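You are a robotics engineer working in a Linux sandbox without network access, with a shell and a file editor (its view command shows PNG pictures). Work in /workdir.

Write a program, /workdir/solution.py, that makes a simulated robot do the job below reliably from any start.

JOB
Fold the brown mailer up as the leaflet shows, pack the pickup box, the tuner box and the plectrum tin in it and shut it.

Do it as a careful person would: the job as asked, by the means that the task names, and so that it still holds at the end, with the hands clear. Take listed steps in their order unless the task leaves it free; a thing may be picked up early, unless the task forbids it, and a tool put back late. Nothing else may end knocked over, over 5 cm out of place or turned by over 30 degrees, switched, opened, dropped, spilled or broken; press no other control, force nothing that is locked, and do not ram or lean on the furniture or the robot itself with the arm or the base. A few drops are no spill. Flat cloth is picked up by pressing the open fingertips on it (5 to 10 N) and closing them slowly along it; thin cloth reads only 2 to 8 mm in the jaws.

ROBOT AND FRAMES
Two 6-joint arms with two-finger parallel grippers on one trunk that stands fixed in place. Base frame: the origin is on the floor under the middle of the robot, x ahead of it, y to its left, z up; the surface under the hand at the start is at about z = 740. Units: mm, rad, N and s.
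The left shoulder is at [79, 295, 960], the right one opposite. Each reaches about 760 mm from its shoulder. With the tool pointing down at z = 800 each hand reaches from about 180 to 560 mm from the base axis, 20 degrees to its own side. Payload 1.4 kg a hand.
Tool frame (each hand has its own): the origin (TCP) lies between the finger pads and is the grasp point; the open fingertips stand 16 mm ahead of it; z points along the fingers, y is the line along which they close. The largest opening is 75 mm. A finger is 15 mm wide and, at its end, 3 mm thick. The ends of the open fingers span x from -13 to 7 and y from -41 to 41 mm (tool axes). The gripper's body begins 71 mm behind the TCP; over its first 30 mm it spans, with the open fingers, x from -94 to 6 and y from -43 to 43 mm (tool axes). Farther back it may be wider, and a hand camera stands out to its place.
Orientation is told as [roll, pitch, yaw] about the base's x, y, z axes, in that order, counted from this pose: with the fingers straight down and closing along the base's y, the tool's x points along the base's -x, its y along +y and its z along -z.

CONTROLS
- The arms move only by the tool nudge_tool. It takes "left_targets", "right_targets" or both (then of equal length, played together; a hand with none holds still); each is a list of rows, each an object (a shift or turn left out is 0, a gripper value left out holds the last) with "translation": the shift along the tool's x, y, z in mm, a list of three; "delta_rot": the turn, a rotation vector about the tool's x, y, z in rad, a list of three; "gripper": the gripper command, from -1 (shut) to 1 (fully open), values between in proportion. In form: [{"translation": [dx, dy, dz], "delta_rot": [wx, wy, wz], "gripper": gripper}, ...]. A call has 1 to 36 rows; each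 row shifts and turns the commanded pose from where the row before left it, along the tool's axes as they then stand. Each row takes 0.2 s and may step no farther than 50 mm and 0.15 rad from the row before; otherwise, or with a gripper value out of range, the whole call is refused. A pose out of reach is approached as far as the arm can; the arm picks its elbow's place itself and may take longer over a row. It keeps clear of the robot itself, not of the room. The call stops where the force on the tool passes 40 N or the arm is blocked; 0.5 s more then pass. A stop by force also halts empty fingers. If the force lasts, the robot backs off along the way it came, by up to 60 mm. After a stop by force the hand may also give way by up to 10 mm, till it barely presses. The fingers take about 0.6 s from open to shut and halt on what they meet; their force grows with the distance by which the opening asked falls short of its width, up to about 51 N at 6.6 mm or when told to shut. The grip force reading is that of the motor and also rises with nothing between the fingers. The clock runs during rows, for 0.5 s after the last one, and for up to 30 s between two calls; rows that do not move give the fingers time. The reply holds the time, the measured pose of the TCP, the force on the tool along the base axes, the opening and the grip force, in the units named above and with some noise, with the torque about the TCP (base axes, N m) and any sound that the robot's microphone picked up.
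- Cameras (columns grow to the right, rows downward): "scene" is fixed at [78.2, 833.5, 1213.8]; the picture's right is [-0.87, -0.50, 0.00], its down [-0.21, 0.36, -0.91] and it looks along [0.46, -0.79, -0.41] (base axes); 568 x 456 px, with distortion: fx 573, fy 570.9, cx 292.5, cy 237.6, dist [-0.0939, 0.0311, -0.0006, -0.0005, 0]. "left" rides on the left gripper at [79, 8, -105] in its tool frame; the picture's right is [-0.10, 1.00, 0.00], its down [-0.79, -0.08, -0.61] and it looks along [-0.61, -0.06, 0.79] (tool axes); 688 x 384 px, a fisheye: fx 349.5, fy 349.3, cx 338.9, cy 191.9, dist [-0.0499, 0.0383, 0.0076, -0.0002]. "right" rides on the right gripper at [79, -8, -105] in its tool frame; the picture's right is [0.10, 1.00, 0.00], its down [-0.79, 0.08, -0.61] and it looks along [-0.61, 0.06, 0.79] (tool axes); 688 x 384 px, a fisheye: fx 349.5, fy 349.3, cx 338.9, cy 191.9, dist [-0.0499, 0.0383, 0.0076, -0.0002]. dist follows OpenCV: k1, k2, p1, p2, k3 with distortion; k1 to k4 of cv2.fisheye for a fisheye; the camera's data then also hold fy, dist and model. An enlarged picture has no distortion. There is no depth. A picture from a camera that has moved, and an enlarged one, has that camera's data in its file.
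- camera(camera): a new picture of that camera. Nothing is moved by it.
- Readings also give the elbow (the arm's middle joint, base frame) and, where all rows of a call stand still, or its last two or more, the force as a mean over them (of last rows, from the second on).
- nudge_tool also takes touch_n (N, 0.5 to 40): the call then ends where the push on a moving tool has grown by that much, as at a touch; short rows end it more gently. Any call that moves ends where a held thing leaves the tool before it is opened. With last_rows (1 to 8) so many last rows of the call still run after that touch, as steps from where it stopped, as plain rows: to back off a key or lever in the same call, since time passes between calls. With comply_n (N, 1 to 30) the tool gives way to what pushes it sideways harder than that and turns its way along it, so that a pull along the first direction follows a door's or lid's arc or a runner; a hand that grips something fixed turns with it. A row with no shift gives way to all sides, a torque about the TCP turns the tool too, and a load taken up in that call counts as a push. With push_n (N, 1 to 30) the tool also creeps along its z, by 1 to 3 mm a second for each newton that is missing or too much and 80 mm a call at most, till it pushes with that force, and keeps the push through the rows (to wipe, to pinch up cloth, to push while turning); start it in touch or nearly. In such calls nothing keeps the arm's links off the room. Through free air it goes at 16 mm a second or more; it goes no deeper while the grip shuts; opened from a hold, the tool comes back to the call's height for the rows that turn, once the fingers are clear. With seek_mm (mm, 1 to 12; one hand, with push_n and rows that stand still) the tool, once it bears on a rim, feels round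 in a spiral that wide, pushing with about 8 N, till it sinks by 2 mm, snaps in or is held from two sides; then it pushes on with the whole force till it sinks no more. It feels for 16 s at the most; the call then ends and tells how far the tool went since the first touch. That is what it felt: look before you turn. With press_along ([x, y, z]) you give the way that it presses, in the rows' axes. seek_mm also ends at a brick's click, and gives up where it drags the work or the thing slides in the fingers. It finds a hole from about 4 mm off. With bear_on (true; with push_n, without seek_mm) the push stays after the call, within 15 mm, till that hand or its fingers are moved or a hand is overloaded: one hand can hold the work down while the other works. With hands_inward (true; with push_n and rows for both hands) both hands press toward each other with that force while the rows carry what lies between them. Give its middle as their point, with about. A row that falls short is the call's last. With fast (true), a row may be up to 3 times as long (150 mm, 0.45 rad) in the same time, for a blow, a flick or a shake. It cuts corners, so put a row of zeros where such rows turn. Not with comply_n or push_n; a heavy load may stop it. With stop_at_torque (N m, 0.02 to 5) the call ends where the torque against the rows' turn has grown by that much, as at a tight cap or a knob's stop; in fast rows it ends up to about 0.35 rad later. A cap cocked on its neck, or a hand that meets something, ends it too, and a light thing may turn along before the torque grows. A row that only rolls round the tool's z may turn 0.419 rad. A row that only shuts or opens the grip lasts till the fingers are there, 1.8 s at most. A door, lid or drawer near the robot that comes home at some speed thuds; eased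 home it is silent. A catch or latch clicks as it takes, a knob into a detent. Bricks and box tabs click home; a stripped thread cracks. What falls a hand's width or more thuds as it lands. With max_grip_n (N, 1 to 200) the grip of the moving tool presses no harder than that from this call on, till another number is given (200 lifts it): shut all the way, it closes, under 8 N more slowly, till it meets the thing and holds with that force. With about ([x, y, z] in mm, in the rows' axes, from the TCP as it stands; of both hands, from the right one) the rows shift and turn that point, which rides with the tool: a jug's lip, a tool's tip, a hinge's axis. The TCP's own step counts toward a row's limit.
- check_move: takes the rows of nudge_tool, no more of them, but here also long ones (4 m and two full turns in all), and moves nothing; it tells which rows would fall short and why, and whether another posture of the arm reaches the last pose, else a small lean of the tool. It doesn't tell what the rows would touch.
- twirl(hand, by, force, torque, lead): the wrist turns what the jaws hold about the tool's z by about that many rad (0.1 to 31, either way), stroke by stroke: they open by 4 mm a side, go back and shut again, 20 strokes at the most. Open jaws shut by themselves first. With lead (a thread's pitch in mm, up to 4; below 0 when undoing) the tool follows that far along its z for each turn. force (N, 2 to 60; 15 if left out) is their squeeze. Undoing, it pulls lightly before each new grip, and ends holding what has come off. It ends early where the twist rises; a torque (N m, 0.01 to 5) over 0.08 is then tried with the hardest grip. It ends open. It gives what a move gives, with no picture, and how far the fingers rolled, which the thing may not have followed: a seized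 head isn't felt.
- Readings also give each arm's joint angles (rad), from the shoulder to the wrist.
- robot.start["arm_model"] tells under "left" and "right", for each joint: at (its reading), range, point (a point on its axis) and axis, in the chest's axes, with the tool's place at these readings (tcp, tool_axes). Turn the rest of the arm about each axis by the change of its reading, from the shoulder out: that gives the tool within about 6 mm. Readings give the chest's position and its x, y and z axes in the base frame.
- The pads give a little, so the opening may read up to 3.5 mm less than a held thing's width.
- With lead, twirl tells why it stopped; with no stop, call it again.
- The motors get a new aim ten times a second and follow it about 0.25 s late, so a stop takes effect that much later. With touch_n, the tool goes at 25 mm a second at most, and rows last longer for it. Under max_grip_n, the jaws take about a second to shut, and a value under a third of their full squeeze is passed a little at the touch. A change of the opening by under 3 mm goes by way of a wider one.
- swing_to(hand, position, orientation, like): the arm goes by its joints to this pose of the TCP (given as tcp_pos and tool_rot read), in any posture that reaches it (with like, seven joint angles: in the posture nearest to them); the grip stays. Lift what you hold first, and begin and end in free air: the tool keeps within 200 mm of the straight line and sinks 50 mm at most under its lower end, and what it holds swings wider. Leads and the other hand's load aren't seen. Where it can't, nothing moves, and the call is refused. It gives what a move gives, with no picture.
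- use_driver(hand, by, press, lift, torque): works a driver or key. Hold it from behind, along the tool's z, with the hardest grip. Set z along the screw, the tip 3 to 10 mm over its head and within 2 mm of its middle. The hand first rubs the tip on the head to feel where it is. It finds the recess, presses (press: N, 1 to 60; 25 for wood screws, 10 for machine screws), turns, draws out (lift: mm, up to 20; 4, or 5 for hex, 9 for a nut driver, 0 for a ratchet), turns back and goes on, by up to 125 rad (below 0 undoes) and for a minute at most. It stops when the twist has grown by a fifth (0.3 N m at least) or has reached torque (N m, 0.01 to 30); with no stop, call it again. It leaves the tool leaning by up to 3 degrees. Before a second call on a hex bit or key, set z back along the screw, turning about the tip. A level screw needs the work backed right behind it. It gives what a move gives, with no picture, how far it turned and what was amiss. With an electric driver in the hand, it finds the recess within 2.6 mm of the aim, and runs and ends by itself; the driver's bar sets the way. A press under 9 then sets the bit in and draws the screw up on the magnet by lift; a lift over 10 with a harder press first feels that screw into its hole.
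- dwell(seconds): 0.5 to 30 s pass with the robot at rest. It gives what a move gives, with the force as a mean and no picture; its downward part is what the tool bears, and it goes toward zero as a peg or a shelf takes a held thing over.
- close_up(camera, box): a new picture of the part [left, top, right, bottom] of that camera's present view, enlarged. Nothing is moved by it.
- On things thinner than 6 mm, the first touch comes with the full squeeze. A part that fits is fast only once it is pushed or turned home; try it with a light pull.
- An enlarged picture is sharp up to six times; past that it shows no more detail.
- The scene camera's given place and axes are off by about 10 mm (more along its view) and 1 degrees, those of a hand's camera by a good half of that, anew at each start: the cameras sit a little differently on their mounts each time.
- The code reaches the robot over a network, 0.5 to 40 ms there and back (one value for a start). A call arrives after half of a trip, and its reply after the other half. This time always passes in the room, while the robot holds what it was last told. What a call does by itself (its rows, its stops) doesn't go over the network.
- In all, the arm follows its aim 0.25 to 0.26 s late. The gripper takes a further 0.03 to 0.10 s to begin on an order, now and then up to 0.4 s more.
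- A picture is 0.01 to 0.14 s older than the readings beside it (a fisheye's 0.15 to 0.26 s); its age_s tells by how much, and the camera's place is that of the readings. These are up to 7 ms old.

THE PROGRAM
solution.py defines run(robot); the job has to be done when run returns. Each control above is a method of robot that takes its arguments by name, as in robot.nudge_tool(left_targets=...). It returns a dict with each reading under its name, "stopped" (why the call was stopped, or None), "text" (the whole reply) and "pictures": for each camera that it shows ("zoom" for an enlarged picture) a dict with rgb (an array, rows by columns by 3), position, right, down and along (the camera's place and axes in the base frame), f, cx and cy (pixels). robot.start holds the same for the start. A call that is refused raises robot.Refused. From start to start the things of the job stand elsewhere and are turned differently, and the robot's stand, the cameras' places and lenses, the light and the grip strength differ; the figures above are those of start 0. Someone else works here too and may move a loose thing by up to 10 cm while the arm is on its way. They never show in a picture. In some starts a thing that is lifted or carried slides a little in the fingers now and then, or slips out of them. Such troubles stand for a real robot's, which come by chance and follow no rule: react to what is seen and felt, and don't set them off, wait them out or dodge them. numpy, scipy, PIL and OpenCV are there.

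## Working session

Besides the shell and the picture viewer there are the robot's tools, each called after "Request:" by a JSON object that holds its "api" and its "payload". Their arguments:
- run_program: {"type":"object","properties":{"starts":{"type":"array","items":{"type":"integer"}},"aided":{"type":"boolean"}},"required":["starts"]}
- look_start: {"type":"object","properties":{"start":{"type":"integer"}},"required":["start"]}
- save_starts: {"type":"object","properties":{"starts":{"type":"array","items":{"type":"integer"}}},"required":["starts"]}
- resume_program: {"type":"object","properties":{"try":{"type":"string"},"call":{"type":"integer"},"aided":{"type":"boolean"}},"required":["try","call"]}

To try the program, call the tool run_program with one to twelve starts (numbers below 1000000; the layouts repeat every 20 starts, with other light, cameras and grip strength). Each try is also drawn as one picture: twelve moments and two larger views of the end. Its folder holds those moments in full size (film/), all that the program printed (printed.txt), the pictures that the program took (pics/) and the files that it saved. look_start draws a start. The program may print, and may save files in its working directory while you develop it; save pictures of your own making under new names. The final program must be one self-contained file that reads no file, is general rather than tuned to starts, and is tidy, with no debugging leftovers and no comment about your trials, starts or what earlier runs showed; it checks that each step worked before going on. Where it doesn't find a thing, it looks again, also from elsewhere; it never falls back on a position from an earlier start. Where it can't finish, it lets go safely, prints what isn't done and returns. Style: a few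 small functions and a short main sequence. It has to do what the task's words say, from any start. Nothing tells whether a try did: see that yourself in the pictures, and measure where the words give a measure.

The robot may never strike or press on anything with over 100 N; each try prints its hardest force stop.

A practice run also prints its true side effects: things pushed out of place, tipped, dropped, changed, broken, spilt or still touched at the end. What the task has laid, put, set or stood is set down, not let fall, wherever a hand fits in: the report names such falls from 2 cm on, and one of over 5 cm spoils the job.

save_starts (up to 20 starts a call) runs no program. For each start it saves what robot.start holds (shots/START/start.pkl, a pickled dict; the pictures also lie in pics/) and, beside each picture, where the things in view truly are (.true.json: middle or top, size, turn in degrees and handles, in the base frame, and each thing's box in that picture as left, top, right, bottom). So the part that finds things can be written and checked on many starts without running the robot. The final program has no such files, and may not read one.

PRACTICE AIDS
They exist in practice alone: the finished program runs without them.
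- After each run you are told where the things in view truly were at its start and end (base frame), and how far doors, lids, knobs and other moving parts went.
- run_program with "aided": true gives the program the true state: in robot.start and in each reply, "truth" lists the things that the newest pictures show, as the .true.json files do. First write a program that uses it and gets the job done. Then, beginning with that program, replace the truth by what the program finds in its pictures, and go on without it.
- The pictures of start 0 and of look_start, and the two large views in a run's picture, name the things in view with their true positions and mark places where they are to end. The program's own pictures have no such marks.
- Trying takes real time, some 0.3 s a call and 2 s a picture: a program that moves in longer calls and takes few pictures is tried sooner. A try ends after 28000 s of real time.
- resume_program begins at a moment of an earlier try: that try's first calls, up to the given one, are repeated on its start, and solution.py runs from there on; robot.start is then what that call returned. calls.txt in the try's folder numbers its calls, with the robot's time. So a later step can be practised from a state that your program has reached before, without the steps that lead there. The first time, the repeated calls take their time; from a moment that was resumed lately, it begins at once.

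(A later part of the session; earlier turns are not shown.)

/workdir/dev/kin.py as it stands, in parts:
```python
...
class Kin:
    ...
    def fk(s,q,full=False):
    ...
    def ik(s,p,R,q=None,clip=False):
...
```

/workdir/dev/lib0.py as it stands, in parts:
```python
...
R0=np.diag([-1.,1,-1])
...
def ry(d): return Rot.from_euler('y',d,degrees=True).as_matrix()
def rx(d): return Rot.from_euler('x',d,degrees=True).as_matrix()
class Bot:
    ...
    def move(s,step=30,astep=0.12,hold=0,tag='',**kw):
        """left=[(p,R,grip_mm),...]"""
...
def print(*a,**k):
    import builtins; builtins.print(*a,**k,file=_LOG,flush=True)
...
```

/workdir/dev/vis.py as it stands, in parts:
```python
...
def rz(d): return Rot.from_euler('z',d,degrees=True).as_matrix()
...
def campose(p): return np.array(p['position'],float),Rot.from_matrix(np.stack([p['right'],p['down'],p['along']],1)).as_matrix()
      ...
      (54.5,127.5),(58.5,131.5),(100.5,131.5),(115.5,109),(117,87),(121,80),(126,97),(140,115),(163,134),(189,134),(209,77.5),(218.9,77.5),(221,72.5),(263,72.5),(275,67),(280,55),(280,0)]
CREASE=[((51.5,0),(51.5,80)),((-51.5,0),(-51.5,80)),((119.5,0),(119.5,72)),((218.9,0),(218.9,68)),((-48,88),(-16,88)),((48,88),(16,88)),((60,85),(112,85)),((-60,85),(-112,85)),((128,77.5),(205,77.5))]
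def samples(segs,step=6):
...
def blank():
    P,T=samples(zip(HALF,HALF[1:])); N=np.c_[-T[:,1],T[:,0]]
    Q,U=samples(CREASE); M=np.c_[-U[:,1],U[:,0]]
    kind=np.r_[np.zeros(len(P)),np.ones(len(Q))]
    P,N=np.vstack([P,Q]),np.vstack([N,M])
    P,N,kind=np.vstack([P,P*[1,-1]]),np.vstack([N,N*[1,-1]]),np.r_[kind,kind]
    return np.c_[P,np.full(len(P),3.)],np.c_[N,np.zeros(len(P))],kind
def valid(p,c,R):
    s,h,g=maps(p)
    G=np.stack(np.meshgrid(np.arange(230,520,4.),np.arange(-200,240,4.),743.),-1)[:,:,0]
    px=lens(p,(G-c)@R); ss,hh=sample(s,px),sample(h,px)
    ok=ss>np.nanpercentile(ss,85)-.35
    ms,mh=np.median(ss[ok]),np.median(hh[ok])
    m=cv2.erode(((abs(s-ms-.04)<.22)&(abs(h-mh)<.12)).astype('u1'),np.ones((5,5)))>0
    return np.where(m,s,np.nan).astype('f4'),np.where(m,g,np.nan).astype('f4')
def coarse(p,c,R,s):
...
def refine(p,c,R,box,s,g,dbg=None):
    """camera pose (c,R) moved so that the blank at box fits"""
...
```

```bash
cd /workdir; cat > /tmp/o.py <<'E'
import sys; sys.path.insert(0,'dev')
from vis import *
import warnings; warnings.simplefilter('ignore')
O=np.load('/tmp/off.npy'); P,N,k=blank(); n=len(P)//2
m=np.nanmedian(np.vstack([O[:,:n],O[:,n:]]),0)
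s=''
for i in range(n): s+=f'{"oc"[int(k[i])]}({P[i,0]:.0f},{P[i,1]:.0f}){m[i]:+.1f} '
print(s)
E
python3 /tmp/o.py
```

```text
o(-120,15)-0.2 o(-120,21)-0.3 o(-120,27)-0.5 o(-120,33)-0.5 o(-120,39)-0.5 o(-120,45)-0.6 o(-120,52)-0.4 o(-120,58)-0.5 o(-120,64)-0.3 o(-120,70)-0.4 o(-120,76)-0.5 o(-120,82)-0.6 o(-117,91)-0.0 o(-116,98)-0.0 o(-116,105)-0.0 o(-114,112)-0.5 o(-110,117)-0.1 o(-106,123)+0.4 o(-102,129)+0.9 o(-98,132)+0.2 o(-92,132)+0.5 o(-86,132)+0.4 o(-80,132)+0.6 o(-74,132)+0.3 o(-68,132)+0.7 o(-62,132)+0.4 o(-53,137)-0.5 o(-53,144)-0.6 o(-53,152)-0.6 o(-51,160)-2.4 o(-49,166)-0.9 o(-49,172)-0.5 o(-48,178)-0.8 o(-48,184)-0.6 o(-48,190)-0.7 o(-48,196)-0.8 o(-47,202)-0.7 o(-47,208)-0.7 o(-47,214)-0.7 o(-46,220)-0.6 o(-46,226)-0.7 o(-43,229)-0.2 o(-37,229)-0.2 o(-31,229)-0.2 o(-25,229)-0.2 o(-18,229)-0.5 o(-12,229)-0.1 o(-6,229)+0.8 o(0,229)+1.2 o(6,229)+0.8 o(12,229)+0.2 o(18,229)-0.1 o(25,229)+0.0 o(31,229)+0.1 o(37,229)+0.0 o(43,229)-0.3 o(46,226)-0.5 o(46,220)-0.5 o(47,214)-0.4 o(47,208)-0.4 o(47,202)-0.4 o(48,196)-0.5 o(48,190)-0.5 o(48,184)-0.3 o(48,178)-0.4 o(49,172)-0.6 o(49,166)-0.7 o(51,160)-2.0 o(53,152)-0.3 o(53,144)-0.4 o(53,137)-0.1 o(62,132)+0.3 o(68,132)+0.4 o(74,132)+0.5 o(80,132)+0.8 o(86,132)+0.6 o(92,132)+0.5 o(98,132)+0.2 o(102,129)+0.9 o(106,123)+0.6 o(110,117)+0.2 o(114,112)-0.3 o(116,105)+0.3 o(116,98)+0.1 o(117,91)+0.0 o(119,84)+0.2 o(122,84)-2.0 o(125,93)-1.6 o(128,100)-1.4 o(133,106)-0.6 o(138,112)-0.8 o(143,117)-0.5 o(149,122)+0.1 o(154,127)+0.4 o(160,132)+0.2 o(166,134)+1.2 o(173,134)+1.7 o(179,134)+1.7 o(186,134)+1.8 o(190,131)+2.2 o(192,125)+2.1 o(195,118)+2.3 o(197,112)+2.3 o(199,106)+2.2 o(201,99)+2.1 o(203,93)+1.4 o(206,87)+1.8 o(208,81)+1.7 o(214,78)-0.1 o(224,72)-0.2 o(230,72)-0.4 o(236,72)-0.2 o(242,72)-0.1 o(248,72)-0.3 o(254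,72)-0.4 o(260,72)-0.4 o(266,71)-0.5 o(272,68)-0.5 o(276,64)-0.8 o(279,58)+0.0 o(280,52)-0.1 o(280,46)+0.6 o(280,40)+0.2 o(280,34)+0.5 o(280,28)+0.5 o(280,21)+0.4 o(280,15)+0.5 o(280,9)+0.7 o(280,3)+0.7 c(52,3)-0.1 c(52,9)+0.2 c(52,15)+0.3 c(52,22)+0.1 c(52,28)+0.1 c(52,34)+0.2 c(52,40)+0.1 c(52,46)+0.1 c(52,52)-0.1 c(52,58)-0.0 c(52,65)-0.0 c(52,71)-0.0 c(52,77)+0.0 c(-52,3)+0.3 c(-52,9)+0.0 c(-52,15)-0.1 c(-52,22)-0.1 c(-52,28)+0.0 c(-52,34)+0.3 c(-52,40)+0.1 c(-52,46)+0.1 c(-52,52)-0.0 c(-52,58)-0.0 c(-52,65)+0.2 c(-52,71)+0.1 c(-52,77)-0.0 c(120,3)+0.3 c(120,9)+0.2 c(120,15)+0.2 c(120,21)+0.2 c(120,27)+0.2 c(120,33)+0.2 c(120,39)+0.2 c(120,45)+0.3 c(120,51)+0.4 c(120,57)+0.3 c(120,63)+0.4 c(120,69)+0.2 c(219,3)+0.1 c(219,9)+0.1 c(219,15)-0.0 c(219,22)+0.3 c(219,28)+0.2 c(219,34)+0.3 c(219,40)+0.2 c(219,46)+0.3 c(219,53)+0.2 c(219,59)+0.1 c(219,65)+0.1 c(-45,88)+0.2 c(-38,88)+0.2 c(-32,88)+0.1 c(-26,88)+0.1 c(-19,88)+0.2 c(45,88)-0.3 c(38,88)-0.4 c(32,88)-0.3 c(26,88)-0.2 c(19,88)-0.3 c(63,85)+0.1 c(70,85)-0.1 c(76,85)-0.2 c(83,85)-0.1 c(89,85)+0.1 c(96,85)-0.1 c(102,85)-0.0 c(109,85)+0.1 c(-63,85)+0.4 c(-70,85)+0.3 c(-76,85)+0.1 c(-83,85)+0.1 c(-89,85)+0.2 c(-96,85)+0.2 c(-102,85)+0.3 c(-109,85)+0.4 c(131,78)-0.4 c(138,78)-0.4 c(144,78)-0.3 c(150,78)-0.6 c(157,78)-0.3 c(163,78)-0.3 c(170,78)-0.4 c(176,78)-0.4 c(183,78)-0.5 c(189,78)-0.6 c(195,78)-0.7 c(202,78)-0.4 
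```

```bash
cd /workdir; python3 - <<'E'
s=open('dev/vis.py').read()
a=s.index('HALF='); b=s.index('CREASE=')
s=s[:a]+'''HALF=[(-119,12),(-119,85),(-117,87),(-115.5,109),(-101,132),(-58.5,132),(-54.5,128),(-52.5,133),(-52.5,156),(-48.3,157),(-45.5,229),(45.5,229),(48.3,157),(52.5,156),(52.5,133),
      (54.5,128),(58.5,132),(101,132),(115.5,109),(117,87),(123,80),(127.5,97),(140.5,115),(163,135.5),(191,135.5),(211,77.5),(218.9,77.5),(221,72.3),(263,72.3),(275,66),(280.5,55),(280.5,0)]
'''+s[b:]
s=s.replace('((119.5,0),(119.5,72))','((119.3,0),(119.3,72))').replace('((128,77.5),(205,77.5))','((128,77.1),(205,77.1))')
open('dev/vis.py','w').write(s)
E
cat > dev/e4.py <<'E'
import sys; sys.path.insert(0,'/workdir/dev')
from kin import Kin,J
def run(robot):
    b=Bot(robot); st=robot.start
    T={t['name']:t for t in st['truth']}; c=np.array(T['brown mailer']['centre'],float)
    rng=np.random.default_rng(1)
    park={'left':([300,330,960],rz(0)@R0,75),'right':([300,-330,960],R0,75)}
    out=[]
    b.move(left=[park['left']],right=[park['right']],step=45)
    for h,sg in (('left',1),('right',-1)):
        K=Kin(st['arm_model'][h]); n=0
        while n<22:
            p=np.array([rng.uniform(290,480),c[1]+sg*rng.uniform(-60,200),rng.uniform(800,930)])
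            R=rx(-sg*rng.uniform(-15,45))@ry(rng.uniform(-30,20))@rz(-sg*rng.uniform(-30,100))@R0
            q,e,m=K.ik(p,R)
            cam=p+R@[79,0,-105]; d=R@[-.45,0,.89]; hit=cam+d*(740-cam[2])/d[2]
            if e>.5 or m.min()<.12 or np.linalg.norm(hit[:2]-c[:2]-[50,0])>110 or cam[0]<215 or cam[2]<880: continue
            if not b.move(**{h:[(p,R,75)]},step=45,hold=2): continue
            pic=b.pic(h); n+=1
            out.append((h,pic,{k:v for k,v in b.r.items() if k not in('pictures','truth')},(p,R)))
        b.move(**{h:[park[h]]},step=45)
    pickle.dump((st,out),open('cal.pkl','wb'))
E
cat dev/lib0.py dev/e4.py > solution.py
```

```text
(no output)
```

Request:
{"api": "run_program", "payload": {"starts": [4,24,44], "aided": true}}

```text
start 4: the program ran to its end; ended at 123 s after 91 calls; force stops 0; side effects: none; picture: runs/012_start4/film.png
truly, at the start (base frame, mm): brown mailer middle [350.0, 23.0, 741.0], turned -88.0 degrees; pickup box middle [485.0, 279.0, 749.0], turned 94.0 degrees; brown mailer inside top [354.0, 23.0, 743.0], turned -88.0 degrees; tuner box middle [460.0, -209.0, 748.0], turned -97.0 degrees; plectrum tin middle [578.0, -170.0, 748.0], turned 2.0 degrees; brown mailer right inner wall middle [355.0, -173.0, 741.0], turned to -0.0 degrees (shut 90.0, open 0.0); brown mailer right wall top middle [354.0, -137.0, 741.0], turned to -0.0 degrees (shut 90.0, open 0.0); brown mailer right outer wall middle [353.0, -99.0, 741.0], turned to -0.0 degrees (shut 90.0, open 0.0); red plug middle [383.0, -325.0, 747.0], turned -90.0 degrees; brown mailer right front ear middle [269.0, -87.0, 741.0], turned to -0.0 degrees (shut 90.0, open 0.0); brown mailer right back ear middle [437.0, -82.0,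 741.0], turned to 0.0 degrees (shut 90.0, open 0.0); brown mailer left front ear middle [263.0, 128.0, 741.0], turned to -0.0 degrees (shut 90.0, open 0.0); red patch lead middle [284.0, -355.0, 743.0]; brown mailer front wall middle [265.0, 21.0, 741.0], turned to 0.0 degrees (shut 90.0, open 0.0); red plug middle [383.0, -385.0, 747.0], turned -90.0 degrees; brown mailer left outer wall middle [346.0, 146.0, 741.0], turned to -0.0 degrees (shut 90.0, open 0.0)
truly, at the end (base frame, mm): brown mailer middle [350.0, 23.0, 741.0], turned -88.0 degrees; pickup box middle [485.0, 279.0, 749.0], turned 94.0 degrees; brown mailer inside top [354.0, 23.0, 743.0], turned -88.0 degrees; tuner box middle [460.0, -209.0, 748.0], turned -97.0 degrees; plectrum tin middle [578.0, -170.0, 748.0], turned 2.0 degrees; red patch lead middle [284.0, -355.0, 743.0]; red plug middle [383.0, -325.0, 747.0], turned -90.0 degrees; red plug middle [383.0, -385.0, 747.0], turned -90.0 degrees; brown mailer left inner wall middle [344.0, 219.0, 741.0], turned to -0.0 degrees (shut 90.0, open 0.0); yellow plug middle [373.0, -445.0, 745.0], turned -90.0 degrees; yellow power lead middle [284.0, -475.0, 743.0]; brown mailer left wall top middle [345.0, 183.0, 741.0], turned to -0.0 degrees (shut 90.0, open 0.0); brown mailer right inner wall middle [355.0, -173.0, 741.0], turned to -0.0 degrees (shut 90.0, open 0.0); teal t-shirt middle [371.0, 551.0, 784.0]; yellow plug middle [373.0, -505.0, 745.0], turned -90.0 degrees; brown mailer left outer wall middle [346.0, 146.0, 741.0], turned to -0.0 degrees (shut 90.0, open 0.0)
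truly, parts that move: brown mailer right inner wall turns from 90 (shut) to 0 (open) degrees: -0 at the start, -0 to -0 on the way, -0 at the end; brown mailer right wall top turns from 90 (shut) to 0 (open) degrees: -0 at the start, -0 to -0 on the way, -0 at the end; brown mailer right outer wall turns from 90 (shut) to 0 (open) degrees: -0 at the start, -0 to -0 on the way, -0 at the end; brown mailer right front ear turns from 90 (shut) to 0 (open) degrees: -0 at the start, -0 to -0 on the way, -0 at the end; brown mailer right back ear turns from 90 (shut) to 0 (open) degrees: 0 at the start, 0 to 0 on the way, 0 at the end; brown mailer left front ear turns from 90 (shut) to 0 (open) degrees: -0 at the start, -0 to -0 on the way, -0 at the end; brown mailer front wall turns from 90 (shut) to 0 (open) degrees: 0 at the start, 0 to 0 on the way, 0 at the end; brown mailer left outer wall turns from 90 (shut) to 0 (open) degrees: -0 at the start, -0 to -0 on the way, -0 at the end

start 24: the program ran to its end; ended at 121 s after 91 calls; force stops 0; side effects: none; picture: runs/012_start24/film.png
truly, at the start (base frame, mm): brown mailer middle [350.0, 23.0, 741.0], turned -88.0 degrees; pickup box middle [485.0, 279.0, 749.0], turned 94.0 degrees; brown mailer inside top [354.0, 23.0, 743.0], turned -88.0 degrees; tuner box middle [460.0, -209.0, 748.0], turned -97.0 degrees; plectrum tin middle [578.0, -170.0, 748.0], turned 2.0 degrees; yellow plug middle [373.0, -505.0, 745.0], turned -90.0 degrees; white plug middle [373.0, -566.0, 745.0], turned -90.0 degrees; yellow power lead middle [284.0, -475.0, 743.0]; yellow plug middle [373.0, -445.0, 745.0], turned -90.0 degrees; red plug middle [383.0, -385.0, 747.0], turned -90.0 degrees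; red patch lead middle [284.0, -355.0, 743.0]; brown mailer left front ear middle [263.0, 128.0, 741.0], turned to -0.0 degrees (shut 90.0, open 0.0); brown mailer front wall middle [265.0, 21.0, 741.0], turned to 0.0 degrees (shut 90.0, open 0.0); red plug middle [383.0, -325.0, 747.0], turned -90.0 degrees; brown mailer left outer wall middle [346.0, 146.0, 741.0], turned to -0.0 degrees (shut 90.0, open 0.0); brown mailer left wall top middle [345.0, 183.0, 741.0], turned to -0.0 degrees (shut 90.0, open 0.0)
truly, at the end (base frame, mm): brown mailer middle [350.0, 23.0, 741.0], turned -88.0 degrees; pickup box middle [485.0, 279.0, 749.0], turned 94.0 degrees; brown mailer inside top [354.0, 23.0, 743.0], turned -88.0 degrees; tuner box middle [460.0, -209.0, 748.0], turned -97.0 degrees; plectrum tin middle [578.0, -170.0, 748.0], turned 2.0 degrees; red patch lead middle [284.0, -355.0, 743.0]; red plug middle [383.0, -325.0, 747.0], turned -90.0 degrees; red plug middle [383.0, -385.0, 747.0], turned -90.0 degrees; brown mailer left inner wall middle [344.0, 219.0, 741.0], turned to -0.0 degrees (shut 90.0, open 0.0); yellow plug middle [373.0, -445.0, 745.0], turned -90.0 degrees; yellow power lead middle [284.0, -475.0, 743.0]; brown mailer left wall top middle [345.0, 183.0, 741.0], turned to -0.0 degrees (shut 90.0, open 0.0); brown mailer right inner wall middle [355.0, -173.0, 741.0], turned to -0.0 degrees (shut 90.0, open 0.0); yellow plug middle [373.0, -505.0, 745.0], turned -90.0 degrees; brown mailer left outer wall middle [346.0, 146.0, 741.0], turned to -0.0 degrees (shut 90.0, open 0.0); teal t-shirt middle [371.0, 551.0, 784.0]
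truly, parts that move: brown mailer left front ear turns from 90 (shut) to 0 (open) degrees: -0 at the start, -0 to -0 on the way, -0 at the end; brown mailer front wall turns from 90 (shut) to 0 (open) degrees: 0 at the start, 0 to 0 on the way, 0 at the end; brown mailer left outer wall turns from 90 (shut) to 0 (open) degrees: -0 at the start, -0 to -0 on the way, -0 at the end; brown mailer left wall top turns from 90 (shut) to 0 (open) degrees: -0 at the start, -0 to -0 on the way, -0 at the end; brown mailer left inner wall turns from 90 (shut) to 0 (open) degrees: -0 at the start, -0 to -0 on the way, -0 at the end; brown mailer right inner wall turns from 90 (shut) to 0 (open) degrees: -0 at the start, -0 to -0 on the way, -0 at the end; brown mailer back wall turns from 90 (shut) to 0 (open) degrees: -0 at the start, -0 to -0 on the way, -0 at the end; brown mailer right front ear turns from 90 (shut) to 0 (open) degrees: -0 at the start, -0 to -0 on the way, -0 at the end

start 44: the program ran to its end; ended at 120 s after 91 calls; force stops 0; side effects: none; picture: runs/012_start44/film.png
truly, at the start (base frame, mm): brown mailer middle [350.0, 23.0, 741.0], turned -88.0 degrees; pickup box middle [485.0, 279.0, 749.0], turned 94.0 degrees; brown mailer inside top [354.0, 23.0, 743.0], turned -88.0 degrees; tuner box middle [460.0, -209.0, 748.0], turned -97.0 degrees; plectrum tin middle [578.0, -170.0, 748.0], turned 2.0 degrees; brown mailer left outer wall middle [346.0, 146.0, 741.0], turned to -0.0 degrees (shut 90.0, open 0.0); brown mailer left front ear middle [263.0, 128.0, 741.0], turned to -0.0 degrees (shut 90.0, open 0.0); brown mailer left wall top middle [345.0, 183.0, 741.0], turned to -0.0 degrees (shut 90.0, open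 0.0); brown mailer left inner wall middle [344.0, 219.0, 741.0], turned to -0.0 degrees (shut 90.0, open 0.0); brown mailer front wall middle [265.0, 21.0, 741.0], turned to 0.0 degrees (shut 90.0, open 0.0); brown mailer left back ear middle [431.0, 133.0, 741.0], turned to 0.0 degrees (shut 90.0, open 0.0); brown mailer right wall top middle [354.0, -137.0, 741.0], turned to -0.0 degrees (shut 90.0, open 0.0); brown mailer right inner wall middle [355.0, -173.0, 741.0], turned to -0.0 degrees (shut 90.0, open 0.0); brown mailer right outer wall middle [353.0, -99.0, 741.0], turned to -0.0 degrees (shut 90.0, open 0.0); brown mailer right front ear middle [269.0, -87.0, 741.0], turned to -0.0 degrees (shut 90.0, open 0.0); brown mailer back wall middle [435.0, 26.0, 741.0], turned to -0.0 degrees (shut 90.0, open 0.0)
truly, at the end (base frame, mm): brown mailer middle [350.0, 23.0, 741.0], turned -88.0 degrees; pickup box middle [485.0, 279.0, 749.0], turned 94.0 degrees; brown mailer inside top [354.0, 23.0, 743.0], turned -88.0 degrees; tuner box middle [460.0, -209.0, 748.0], turned -97.0 degrees; plectrum tin middle [578.0, -170.0, 748.0], turned 2.0 degrees; red patch lead middle [284.0, -355.0, 743.0]; red plug middle [383.0, -325.0, 747.0], turned -90.0 degrees; red plug middle [383.0, -385.0, 747.0], turned -90.0 degrees; brown mailer left inner wall middle [344.0, 219.0, 741.0], turned to -0.0 degrees (shut 90.0, open 0.0); yellow plug middle [373.0, -445.0, 745.0], turned -90.0 degrees; yellow power lead middle [284.0, -475.0, 743.0]; brown mailer left wall top middle [345.0, 183.0, 741.0], turned to -0.0 degrees (shut 90.0, open 0.0); brown mailer right inner wall middle [355.0, -173.0, 741.0], turned to -0.0 degrees (shut 90.0, open 0.0); yellow plug middle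 [373.0, -505.0, 745.0], turned -90.0 degrees; brown mailer left outer wall middle [346.0, 146.0, 741.0], turned to -0.0 degrees (shut 90.0, open 0.0); teal t-shirt middle [371.0, 551.0, 784.0]
truly, parts that move: brown mailer left outer wall turns from 90 (shut) to 0 (open) degrees: -0 at the start, -0 to -0 on the way, -0 at the end; brown mailer left front ear turns from 90 (shut) to 0 (open) degrees: -0 at the start, -0 to -0 on the way, -0 at the end; brown mailer left wall top turns from 90 (shut) to 0 (open) degrees: -0 at the start, -0 to -0 on the way, -0 at the end; brown mailer left inner wall turns from 90 (shut) to 0 (open) degrees: -0 at the start, -0 to -0 on the way, -0 at the end; brown mailer front wall turns from 90 (shut) to 0 (open) degrees: 0 at the start, 0 to 0 on the way, 0 at the end; brown mailer left back ear turns from 90 (shut) to 0 (open) degrees: 0 at the start, 0 to 0 on the way, 0 at the end; brown mailer right wall top turns from 90 (shut) to 0 (open) degrees: -0 at the start, -0 to -0 on the way, -0 at the end; brown mailer right inner wall turns from 90 (shut) to 0 (open) degrees: -0 at the start, -0 to -0 on the way, -0 at the end
```

```bash
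cd /workdir; cat > dev/t2.py <<'E'
import sys,pickle,json,time; sys.path.insert(0,'dev')
from vis import *
from kin import Kin,J
np.set_printoptions(precision=1,suppress=True,linewidth=160)
box=(350.2,23,2.0); ALL={}
for s_ in (4,24,44):
    st,out=pickle.load(open(f'runs/012_start{s_}/cal.pkl','rb'))
    for h,p,r,cmd in out:
        c,R=campose(p); s,g=valid(p,c,R); b=coarse(p,c,R,s)
        c1,R1,n,m,e=refine(p,c,R,b[1:],s,g)
        M=rz(box[2]-b[3]); c1=M@(c1-[b[1],b[2],0])+[box[0],box[1],0]; R1=M@R1
        c1,R1,n,m,e=refine(p,c1,R1,box,s,g)
        tcp=np.array(r[h+'_tcp_pos']); dt=c1+R1@R.T@(tcp-c)-tcp
        if s_==4: print(h[0],f'{b[0]:.2f}',n,m,f'{e:.2f}','dtcp',dt,np.degrees(Rot.from_matrix(R1@R.T).as_rotvec()),np.array(r[h+'_joint angles'])[J])
        ALL.setdefault((s_,h),[]).append(dict(c=c,R=R,c1=c1,R1=R1,n=n,r=r,cmd=cmd,model=st['arm_model'][h]))
pickle.dump(ALL,open('/tmp/cal.pkl','wb'))
E
python3 dev/t2.py
```

```text
l 2.34 222 232 0.31 dtcp [ -1.9 -10.1   1.5] [-1.4 -1.8  0.1] [ 0.9  0.5  1.6  1.   1.6 -0.8]
l 1.81 266 277 0.28 dtcp [-1.3 -4.6  7.8] [-0.4 -2.5  0.2] [ 0.3 -0.2  2.5  0.3  1.2 -0.7]
l 1.74 188 207 0.33 dtcp [ 1.8 -6.3  1.7] [-0.8 -1.6 -0. ] [0.8 1.  0.9 1.2 2.  0.3]
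l 1.88 241 249 0.26 dtcp [ 1.  -3.7  2.4] [-0.1 -2.7  0.2] [ 0.4  0.3  2.1  0.6  1.1 -0.1]
l 2.61 206 227 0.36 dtcp [ 3.5 -5.8  1.8] [-0.6 -2.3  0. ] [0.6 1.  0.8 1.2 1.4 0.1]
l 1.49 225 239 0.29 dtcp [-0.2 -8.7  2.6] [-1.2 -1.8  0. ] [0.9 0.5 1.8 0.7 1.7 0.1]
l 3.17 287 313 0.24 dtcp [-1.  -3.4  4.8] [-0.1 -2.5  0.2] [ 0.2  0.6  1.4  1.   1.1 -1.3]
l 1.07 32 72 1.11 dtcp [ 14.9  15.1 -13.8] [-3.6 -3.6 11.6] [0.4 0.5 1.9 0.3 1.5 0.7]
l 2.17 218 239 0.31 dtcp [0.4 0.1 1.8] [ 0.6 -2.4  0.2] [0.1 0.5 1.9 0.6 1.  0.4]
l 2.72 290 311 0.34 dtcp [-1.6 -7.2  3.8] [-0.9 -2.2  0.2] [ 0.5  0.4  1.8  0.8  1.6 -1.1]
l 1.48 181 190 0.25 dtcp [ 2.3 -4.1 -2.5] [-0.3 -3.  -0.1] [0.4 0.9 1.4 1.1 1.2 0.2]
l 1.89 222 235 0.28 dtcp [ 1.9 -7.7 -0.6] [-1.  -2.4  0.1] [ 0.8  0.7  1.4  1.1  1.4 -0.1]
l 2.53 237 251 0.29 dtcp [ 1.4 -2.2  2.8] [ 0.  -2.6  0.1] [ 0.1  0.   2.3  0.7  1.  -0.7]
l 1.22 215 233 0.34 dtcp [ 0.9 -0.1  4.9] [-0.1 -2.4  0.5] [0.4 0.2 2.4 0.  1.3 0.8]
l 1.68 236 257 0.31 dtcp [ 1.1 -1.8  0.7] [-0.2 -2.5  0.2] [0.6 0.5 1.7 0.7 1.2 1.1]
l 1.70 256 280 0.30 dtcp [-1.1 -0.8  3.7] [ 0.2 -2.4  0.3] [0.4 0.2 2.4 0.  1.1 1.1]
l 1.37 230 244 0.29 dtcp [0.6 0.1 3.4] [ 0.  -2.5  0.5] [0.4 0.2 2.4 0.1 1.1 0.9]
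l 2.02 282 288 0.24 dtcp [ 0.5 -5.8  4.3] [-0.5 -2.4  0.4] [ 0.6  0.3  1.9  0.7  1.4 -0.2]
l 2.31 273 288 0.27 dtcp [-1.8 -8.4  3.6] [-1.2 -2.1  0.1] [ 0.7  0.2  1.9  0.8  1.7 -0.6]
l 1.65 238 258 0.24 dtcp [ 0.1 -7.2  3.6] [-0.7 -2.4  0.1] [0.7 0.4 1.8 0.7 1.4 0.1]
l 2.17 67 99 0.53 dtcp [66.8 -0.5  1.5] [ 0.2  2.4 -9.7] [0.1 0.3 2.2 0.4 0.9 0. ]
l 1.77 251 271 0.32 dtcp [ 1.  -0.4  2.8] [ 0.  -2.4  0.2] [0.4 0.3 2.2 0.5 1.3 0.9]
r 1.02 48 70 0.57 dtcp [ 23.5 -39.1  22.1] [-3.7  2.  10.5] [ 0.8  0.3  2.   0.4  1.4 -0.2]
r 1.08 116 159 0.50 dtcp [  1.7 -57.7  18.7] [3.1 7.3 2.6] [ 1.   0.3  1.9  0.5  1.8 -0.7]
r 1.54 228 242 0.29 dtcp [-1.  -7.7  6.2] [ 1.2  3.7 -1.7] [0.6 0.2 2.2 0.2 1.5 1. ]
r 1.38 46 67 0.68 dtcp [-21.2 -38.2  11.6] [-0.7  1.2  4.7] [0.3 0.4 2.1 0.2 0.9 0.4]
r 1.46 193 227 0.29 dtcp [-3.9 -8.6  4.1] [ 0.6  3.  -2.8] [0.8 0.9 0.9 1.2 1.8 0.1]
r 1.50 213 241 0.23 dtcp [ 6.3 -9.2 12.1] [-0.2  3.9 -2.5] [0.6 0.5 1.5 1.  1.  1. ]
r 1.58 230 260 0.31 dtcp [-3.2 -7.8  4.3] [ 0.7  2.8 -2.8] [0.9 0.6 1.5 0.9 1.8 0.4]
r 1.73 235 251 0.29 dtcp [ 4.9 -2.7 13.3] [ 0.9  3.  -3.3] [0.3 0.7 1.4 1.2 1.2 0.3]
r 1.23 188 208 0.30 dtcp [ 1.8 -8.1  9.7] [ 0.5  3.5 -2.5] [0.7 0.5 2.  0.5 1.3 0.9]
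r 1.10 161 175 0.20 dtcp [ 4.8 -7.9 14.2] [ 0.9  3.8 -2.7] [0.3 0.9 1.2 1.1 0.8 0.2]
r 1.38 214 236 0.24 dtcp [-2.7 -9.5  7.9] [ 0.7  3.2 -3.4] [ 0.6  0.7  1.1  1.3  1.5 -0.7]
r 1.27 196 237 0.40 dtcp [ -3.5 -10.2   2.3] [ 0.9  3.  -2.9] [ 0.8  1.1  0.8  1.2  1.9 -0.5]
r 1.20 222 242 0.25 dtcp [ 6.3 -8.4 14.2] [ 0.7  4.1 -2.5] [0.4 0.5 1.8 0.9 0.8 0.5]
r 1.76 207 225 0.26 dtcp [ 0.1 -8.5  9.1] [ 0.1  3.1 -3.3] [0.7 0.8 1.  1.3 1.5 0. ]
r 1.24 173 215 0.28 dtcp [ -5.5 -10.6   4.3] [ 1.1  3.9 -2.5] [ 0.5  0.6  1.5  0.8  1.4 -1. ]
r 1.35 201 226 0.27 dtcp [ -1.2 -10.5   8.4] [ 0.4  3.5 -2.8] [0.7 0.5 1.6 0.9 1.4 0.1]
r 1.50 193 214 0.25 dtcp [ 3.4 -3.9 11.9] [ 1.   3.3 -2.9] [0.4 0.6 1.7 0.8 1.2 0.6]
r 1.14 177 194 0.22 dtcp [-2.8 -7.2 10.8] [ 1.4  3.6 -2.8] [ 0.2  0.8  1.   1.3  1.1 -0.6]
r 1.14 165 180 0.29 dtcp [ -2.2 -13.2   0.9] [ 0.   2.6 -2.8] [ 1.1  1.   1.2  1.   2.  -0.3]
r 1.61 190 206 0.25 dtcp [-0.5 -9.1  7.6] [ 0.6  3.4 -2.3] [0.7 0.8 1.3 0.9 1.4 0.8]
r 1.72 183 203 0.25 dtcp [-3.6 -4.8  8.1] [ 0.9  2.8 -2.9] [0.6 0.8 1.  1.2 1.5 0.3]
r 1.00 180 193 0.26 dtcp [ -3.3 -13.    6.6] [ 0.3  3.7 -2.8] [ 0.7  0.4  1.8  0.8  1.4 -0.6]
```

```bash
cd /workdir; cat > dev/t3.py <<'E'
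import sys,pickle; sys.path.insert(0,'dev')
from vis import *
from kin import Kin,J
np.set_printoptions(precision=2,suppress=True,linewidth=160)
ALL=pickle.load(open('/tmp/cal.pkl','rb'))
def grav(K,q):
    p,R,P,A,T=K.fk(q,True)
    ms=[(1,(P[1]+P[2])/2,1.4),(2,(P[2]+P[3])/2,1.0),(3,(P[3]+P[4])/2,.45),(4,P[5],.4),(5,p+R@[-40,0,-95],.8)]
    return np.array([sum(A[i]@np.cross(c-P[i],[0,0,-9.81e-3*m]) for j,c,m in ms if j>=i) for i in range(6)])
for (s_,h),D in ALL.items():
    K=Kin(D[0]['model']); D=[d for d in D if d['n']>170]
    Q=np.array([np.array(d['r'][h+'_joint angles'])[J] for d in D]); G=np.array([grav(K,q) for q in Q])
    def res(x,full=False):
        o=[]
        for d,q,g in zip(D,Q,G):
            p0,R0=K.fk(q); p1,R1=K.fk(q+x[:6]+(x[12:18]*g if len(x)>12 else 0))
            cm=R0.T@(d['c']-p0)+x[6:9]; Rm=Rot.from_rotvec(x[9:12]).as_matrix()@R0.T@d['R']
            c,R=p1+R1@cm,R1@Rm
            hit=np.array([400,23,740.]); 
            o.append(np.r_[d['c1']+d['R1']@R.T@((p1 if full else .5*(p1+hit))-c)-(p1 if full else .5*(p1+hit)),150*Rot.from_matrix(d['R1']@R.T).as_rotvec()])
        if full: return np.array(o)
        return np.r_[np.ravel(o),x[:6]/.04,x[6:9]/4,x[9:12]/.01,x[12:]/.01]
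    for n in (12,18):
        o=least_squares(res,np.zeros(n),loss='soft_l1'); x=o.x; e=res(x,True)
        print(s_,h,len(D),'dq',np.degrees(x[:6]),'cam',x[6:9],np.degrees(x[9:12]),np.degrees(x[12:]),'\n     rms',e[:,:3].std(0),np.degrees(e[:,3:].std(0)/150))
print(G.mean(0),G.std(0))
E
python3 dev/t3.py
```

```text
4 left 20 dq [ 0.74 -0.7   1.63 -2.81  0.63  0.57] cam [-1.53 -1.52 -3.89] [-0.24 -0.62  0.04] [] 
     rms [0.87 1.64 1.35] [0.23 0.36 0.14]
4 left 20 dq [ 0.74 -2.27  2.3  -2.66  0.66  0.57] cam [-2.44 -0.94 -1.57] [-0.15 -0.48  0.01] [-0.    0.11 -0.08  0.24  0.44  0.03] 
     rms [0.63 1.52 0.89] [0.24 0.28 0.12]
4 right 17 dq [-1.77  0.82 -1.03  2.45 -2.27  1.37] cam [ 0.36  1.09 -7.63] [-0.08 -0.06  0.02] [] 
     rms [1.27 2.29 0.77] [0.24 0.22 0.14]
4 right 17 dq [-1.73  1.18 -2.22  2.38 -2.2   1.42] cam [ 0.51  0.97 -7.74] [-0.14 -0.04  0.03] [ 0.   -0.03  0.21  0.31 -0.09 -0.  ] 
     rms [0.96 2.27 0.74] [0.27 0.21 0.14]
24 left 14 dq [ 0.54 -0.59  1.63 -2.68  0.38  1.06] cam [ 0.52 -6.69 -8.58] [-0.47 -0.96  0.09] [] 
     rms [0.72 1.87 1.48] [0.21 0.35 0.15]
24 left 14 dq [ 0.6  -2.53  2.3  -2.8   0.57  1.17] cam [-0.7  -5.56 -6.45] [-0.16 -0.74  0.07] [ 0.    0.13 -0.02  0.14  0.38  0.01] 
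     rms [0.47 1.73 0.77] [0.2  0.27 0.1 ]
24 right 14 dq [-1.71  0.79 -1.24  2.63 -2.33  1.31] cam [-3.41  3.71  1.65] [-0.25  0.54 -0.04] [] 
     rms [1.13 2.11 0.81] [0.23 0.22 0.16]
24 right 14 dq [-1.66  1.32 -2.6   2.52 -2.26  1.35] cam [-3.23  3.39  1.25] [-0.29  0.52 -0.03] [-0.   -0.04  0.23  0.74 -0.25 -0.  ] 
     rms [0.64 2.04 0.82] [0.28 0.19 0.16]
44 left 21 dq [ 0.64 -0.69  1.7  -2.82  0.57  1.1 ] cam [-5.07 -7.65  5.6 ] [-0.11 -0.78  0.08] [] 
     rms [0.63 1.95 1.4 ] [0.18 0.34 0.14]
44 left 21 dq [ 0.68 -2.36  2.52 -2.69  0.65  1.15] cam [-6.03 -6.84  7.64] [ 0.02 -0.67  0.07] [ 0.    0.12 -0.1   0.12  0.33  0.03] 
     rms [0.43 1.72 0.8 ] [0.18 0.24 0.13]
44 right 14 dq [-1.68  0.97 -1.39  2.64 -2.24  1.13] cam [-4.2   7.48  5.21] [ 0.2  -0.1  -0.08] [] 
     rms [1.1  2.04 0.75] [0.22 0.2  0.14]
44 right 14 dq [-1.63  1.48 -2.66  2.61 -2.13  1.19] cam [-3.93  7.3   4.96] [ 0.11 -0.11 -0.08] [-0.   -0.04  0.21  0.32 -0.19 -0.  ] 
     rms [0.81 2.04 0.65] [0.26 0.17 0.15]
[ 0.   10.51  5.25  0.21  0.13 -0.01] [0.   1.58 0.27 0.24 0.19 0.01]
```

```bash
cd /workdir; cat > dev/t3.py <<'E'
import sys,pickle; sys.path.insert(0,'dev')
from vis import *
from kin import Kin,J
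np.set_printoptions(precision=2,suppress=True,linewidth=160)
ALL=pickle.load(open('/tmp/cal.pkl','rb'))
def grav(K,q):
    p,R,P,A,T=K.fk(q,True)
    ms=[(1,(P[1]+P[2])/2,1.4),(2,(P[2]+P[3])/2,1.0),(3,(P[3]+P[4])/2,.45),(4,P[5],.4),(5,p+R@[-40,0,-95],.8)]
    return np.array([sum(A[i]@np.cross(c-P[i],[0,0,-9.81e-3*m]) for j,c,m in ms if j>=i) for i in range(6)])
for (s_,h),D in ALL.items():
    K=Kin(D[0]['model'])
    Q=np.array([np.array(d['r'][h+'_joint angles'])[J] for d in D]); G=np.array([grav(K,q) for q in Q])
    S=np.sign(np.diff(Q,axis=0,prepend=Q[:1])); E=np.array([K.ik(*d['cmd'],q)[0]-q for d,q in zip(D,Q)])
    ok=np.array([d['n']>170 for d in D]); D=[d for d in D if d['n']>170]; Q,G,S,E=Q[ok],G[ok],S[ok],E[ok]
    for name,F in (('dir',S),('signg',np.tanh(G/.05))):
      def res(x,full=False):
        o=[]
        for d,q,g,f in zip(D,Q,G,F):
            p0,R0=K.fk(q); p1,R1=K.fk(q+x[:6]+x[12:18]*(g-G.mean(0))+x[18:24]*f)
            cm=R0.T@(d['c']-p0)+x[6:9]; Rm=Rot.from_rotvec(x[9:12]).as_matrix()@R0.T@d['R']
            c,R=p1+R1@cm,R1@Rm
            hit=np.array([400,23,740.]); 
            o.append(np.r_[d['c1']+d['R1']@R.T@((p1 if full else .5*(p1+hit))-c)-(p1 if full else .5*(p1+hit)),150*Rot.from_matrix(d['R1']@R.T).as_rotvec()])
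        if full: return np.array(o)
        return np.r_[np.ravel(o),x[:6]/.04,x[6:9]/4,x[9:12]/.01,x[12:]/.01]
      o=least_squares(res,np.zeros(24),loss='soft_l1'); x=o.x; e=res(x,True)
      print(s_,h,name,'dq',np.degrees(x[:6]),'cam',x[6:9],np.degrees(x[9:12]),'\n    k',np.degrees(x[12:18]),'b',np.degrees(x[18:]),'rms',e[:,:3].std(0),np.degrees(e[:,3:].std(0)/150))
    if s_==44: print(np.c_[e[:,:3],np.degrees(e[:,3:]/150),Q,np.degrees(E[:,0])])
E
python3 dev/t3.py
```

```text
4 left dir dq [ 0.77 -1.26  1.83 -2.61  0.73  0.59] cam [-2.15 -0.97 -2.02] [-0.14 -0.48  0.01] 
    k [-0.    0.1  -0.11  0.28  0.57  0.03] b [-0.06 -0.02 -0.02  0.02  0.   -0.05] rms [0.54 1.48 0.9 ] [0.26 0.28 0.11]
4 left signg dq [ 0.72 -1.36  1.79 -2.65  0.65  0.59] cam [-2.35 -0.91 -1.12] [-0.14 -0.46  0.  ] 
    k [ 0.    0.11 -0.13  0.16  0.11  0.01] b [ 0.   -0.07  0.09  0.21  0.12  0.29] rms [0.68 1.49 0.83] [0.24 0.24 0.1 ]
4 right dir dq [-1.77  1.19 -1.13  2.25 -2.23  1.36] cam [ 0.98  1.59 -9.74] [-0.15 -0.12  0.01] 
    k [-0.   -0.04  0.25  0.06  0.06 -0.02] b [-0.17  0.02  0.1  -0.02  0.   -0.05] rms [1.07 1.72 0.69] [0.26 0.18 0.12]
4 right signg dq [-1.73  0.83 -1.02  2.18 -2.25  1.41] cam [ 0.44  0.94 -7.92] [-0.11 -0.04  0.03] 
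    k [ 0.   -0.04  0.24  0.04 -0.19  0.  ] b [-0.    0.05 -0.06  0.28  0.03  0.  ] rms [0.77 2.25 0.8 ] [0.28 0.23 0.14]
24 left dir dq [ 0.64 -1.28  2.16 -2.89  0.62  1.22] cam [-0.48 -5.65 -7.2 ] [-0.17 -0.74  0.07] 
    k [-0.    0.12 -0.08  0.23  0.35  0.01] b [-0.06  0.   -0.01  0.06 -0.02 -0.04] rms [0.41 1.69 0.78] [0.2  0.28 0.06]
24 left signg dq [ 0.57 -1.45  2.04 -2.87  0.56  1.17] cam [-0.57 -5.57 -5.69] [-0.16 -0.7   0.07] 
    k [-0.    0.14 -0.06  0.15  0.12  0.01] b [-0.   -0.08  0.1   0.28  0.12  0.11] rms [0.41 1.69 0.74] [0.19 0.25 0.1 ]
24 right dir dq [-1.64  1.36 -1.47  2.38 -2.31  1.34] cam [-2.2   4.   -1.25] [-0.32  0.45 -0.05] 
    k [ 0.   -0.07  0.32  0.42 -0.04 -0.02] b [-0.19  0.03  0.09  0.01  0.04 -0.05] rms [0.72 1.55 0.77] [0.25 0.17 0.13]
24 right signg dq [-1.68  0.83 -1.23  2.43 -2.36  1.34] cam [-3.35  3.43  1.23] [-0.26  0.52 -0.03] 
    k [-0.   -0.05  0.28  0.31 -0.45  0.  ] b [ 0.    0.05 -0.07  0.22  0.08 -0.  ] rms [0.56 2.03 0.81] [0.28 0.19 0.16]
44 left dir dq [ 0.7  -1.23  1.98 -2.68  0.69  1.16] cam [-5.82 -6.9   7.23] [ 0.01 -0.67  0.07] 
    k [ 0.    0.12 -0.1   0.12  0.42  0.03] b [-0.05  0.01  0.    0.02 -0.   -0.03] rms [0.41 1.68 0.83] [0.2  0.25 0.11]
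44 left signg dq [ 0.67 -1.33  1.9  -2.74  0.65  1.19] cam [-5.95 -6.78  8.11] [ 0.03 -0.65  0.07] 
    k [ 0.    0.13 -0.13  0.12  0.06  0.02] b [-0.   -0.07  0.09  0.22  0.12  0.32] rms [0.44 1.66 0.76] [0.19 0.22 0.11]
[[ 0.5  -3.25 -0.68  0.41 -0.05  0.18  0.89  0.47  1.56  1.02  1.62 -0.81  0.17]
 [-1.27 -1.42  1.48  0.5   0.14 -0.03  0.33 -0.24  2.48  0.35  1.21 -0.75  0.32]
 [-0.37  2.89  1.38  0.03  0.42  0.12  0.78  1.    0.86  1.24  1.95  0.3   0.11]
 [-0.57 -1.12  0.05  0.01 -0.22  0.1   0.37  0.29  2.09  0.61  1.1  -0.06 -0.63]
 [-0.27  3.05  0.1  -0.29 -0.2   0.14  0.62  1.05  0.78  1.26  1.39  0.11  0.18]
 [-0.12 -1.89 -0.34  0.25 -0.02  0.05  0.9   0.5   1.77  0.66  1.72  0.11  0.05]
 [-0.94  1.75  1.24 -0.   -0.7   0.14  0.21  0.58  1.38  1.05  1.05 -1.31  0.18]
 [-0.09  2.45  0.03  0.06 -0.03  0.26  0.42  0.5   1.94  0.29  1.49  0.7   0.02]
 [-1.19  1.79  0.72 -0.13 -0.16  0.09  0.11  0.48  1.92  0.6   1.05  0.35 -0.14]
 [-0.24 -0.08  0.25  0.15 -0.27  0.4   0.54  0.41  1.79  0.76  1.61 -1.07  0.08]
 [-0.9  -1.32 -0.85  0.04 -0.13  0.27  0.75  0.67  1.4   1.12  1.35 -0.12  0.14]
 [-0.38  0.16  0.37 -0.04 -0.18  0.    0.11  0.05  2.24  0.71  1.04 -0.7  -0.27]
 [-0.6  -1.01 -0.87  0.1  -0.1  -0.04  0.42  0.21  2.43  0.02  1.27  0.79  0.36]
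 [-0.29  0.34 -1.21 -0.15 -0.38  0.18  0.61  0.46  1.68  0.75  1.23  1.09 -0.05]
 [-0.25 -0.86 -0.71  0.1  -0.18  0.03  0.38  0.18  2.37  0.06  1.09  1.08 -0.08]
 [ 0.49 -0.52 -0.68  0.06 -0.3   0.18  0.42  0.24  2.34  0.09  1.06  0.93  0.25]
 [-0.25 -0.55  0.52  0.26  0.03  0.25  0.55  0.27  1.96  0.65  1.43 -0.18  0.36]
 [-0.14 -1.51  0.3   0.42  0.17  0.22  0.74  0.23  1.9   0.8   1.74 -0.62  0.14]
 [-0.51 -2.04 -0.65  0.23 -0.1  -0.04  0.74  0.41  1.78  0.67  1.44  0.06 -0.39]
 [-0.86  0.53  0.56  0.   -0.4   0.11  0.1   0.31  2.22  0.42  0.9   0.03  0.15]
 [-0.44  0.2  -0.33 -0.12 -0.06  0.15  0.42  0.27  2.15  0.47  1.26  0.91  0.13]]
44 right dir dq [-1.63  1.49 -1.77  2.63 -2.14  1.16] cam [-3.32  7.65  3.34] [ 0.07 -0.23 -0.08] 
    k [-0.   -0.01  0.22  0.16 -0.05 -0.01] b [-0.17 -0.01  0.17  0.06  0.02 -0.06] rms [0.88 1.46 0.65] [0.23 0.15 0.1 ]
44 right signg dq [-1.64  1.04 -1.4   2.39 -2.22  1.17] cam [-4.02  7.35  4.74] [ 0.15 -0.09 -0.08] 
    k [-0.   -0.05  0.27  0.01 -0.27 -0.  ] b [-0.    0.06 -0.08  0.26  0.03 -0.03] rms [0.63 2.01 0.7 ] [0.26 0.19 0.15]
[[ 0.22 -0.31 -0.36  0.37 -0.03  0.23  0.62  0.23  2.2   0.25  1.46  0.99 -0.09]
 [ 0.04 -0.2  -0.79  0.43 -0.01  0.09  0.79  0.88  0.9   1.2   1.76  0.06 -0.02]
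 [-0.02 -1.42  0.66 -0.23 -0.01  0.27  0.64  0.53  1.53  0.99  1.04  1.01 -0.19]
 [ 1.09  2.73  1.26 -0.44  0.31  0.19  0.3   0.68  1.39  1.21  1.2   0.31 -0.13]
 [ 0.22 -2.36  0.03  0.02  0.07  0.17  0.65  0.49  1.94  0.5   1.33  0.89  0.11]
 [ 1.   -1.36  0.58 -0.08  0.08 -0.12  0.55  0.74  1.12  1.3   1.54 -0.74  0.03]
 [ 1.77 -0.41 -0.7   0.41  0.09  0.09  0.77  1.09  0.8   1.21  1.93 -0.52 -0.34]
 [-0.16  0.24  0.84 -0.34  0.22  0.41  0.36  0.5   1.76  0.89  0.83  0.49 -0.32]
 [ 0.28 -0.59 -0.01 -0.14 -0.25 -0.11  0.73  0.84  0.98  1.33  1.46  0.04  0.  ]
 [ 0.02 -0.13 -0.77  0.11  0.31  0.23  0.47  0.64  1.49  0.81  1.41 -0.95 -0.45]
 [-0.11 -3.44 -0.81  0.03 -0.11 -0.07  0.73  0.5   1.64  0.87  1.43  0.14  0.23]
 [ 1.37  1.84  0.53 -0.18  0.1   0.13  0.35  0.59  1.69  0.84  1.19  0.56 -0.01]
 [ 0.68  3.42  0.92 -0.22  0.29  0.21  0.23  0.84  1.    1.31  1.12 -0.57 -0.27]
 [-0.49  3.53 -0.42  0.09 -0.31  0.1   0.56  0.81  0.98  1.24  1.5   0.26 -0.03]]
```

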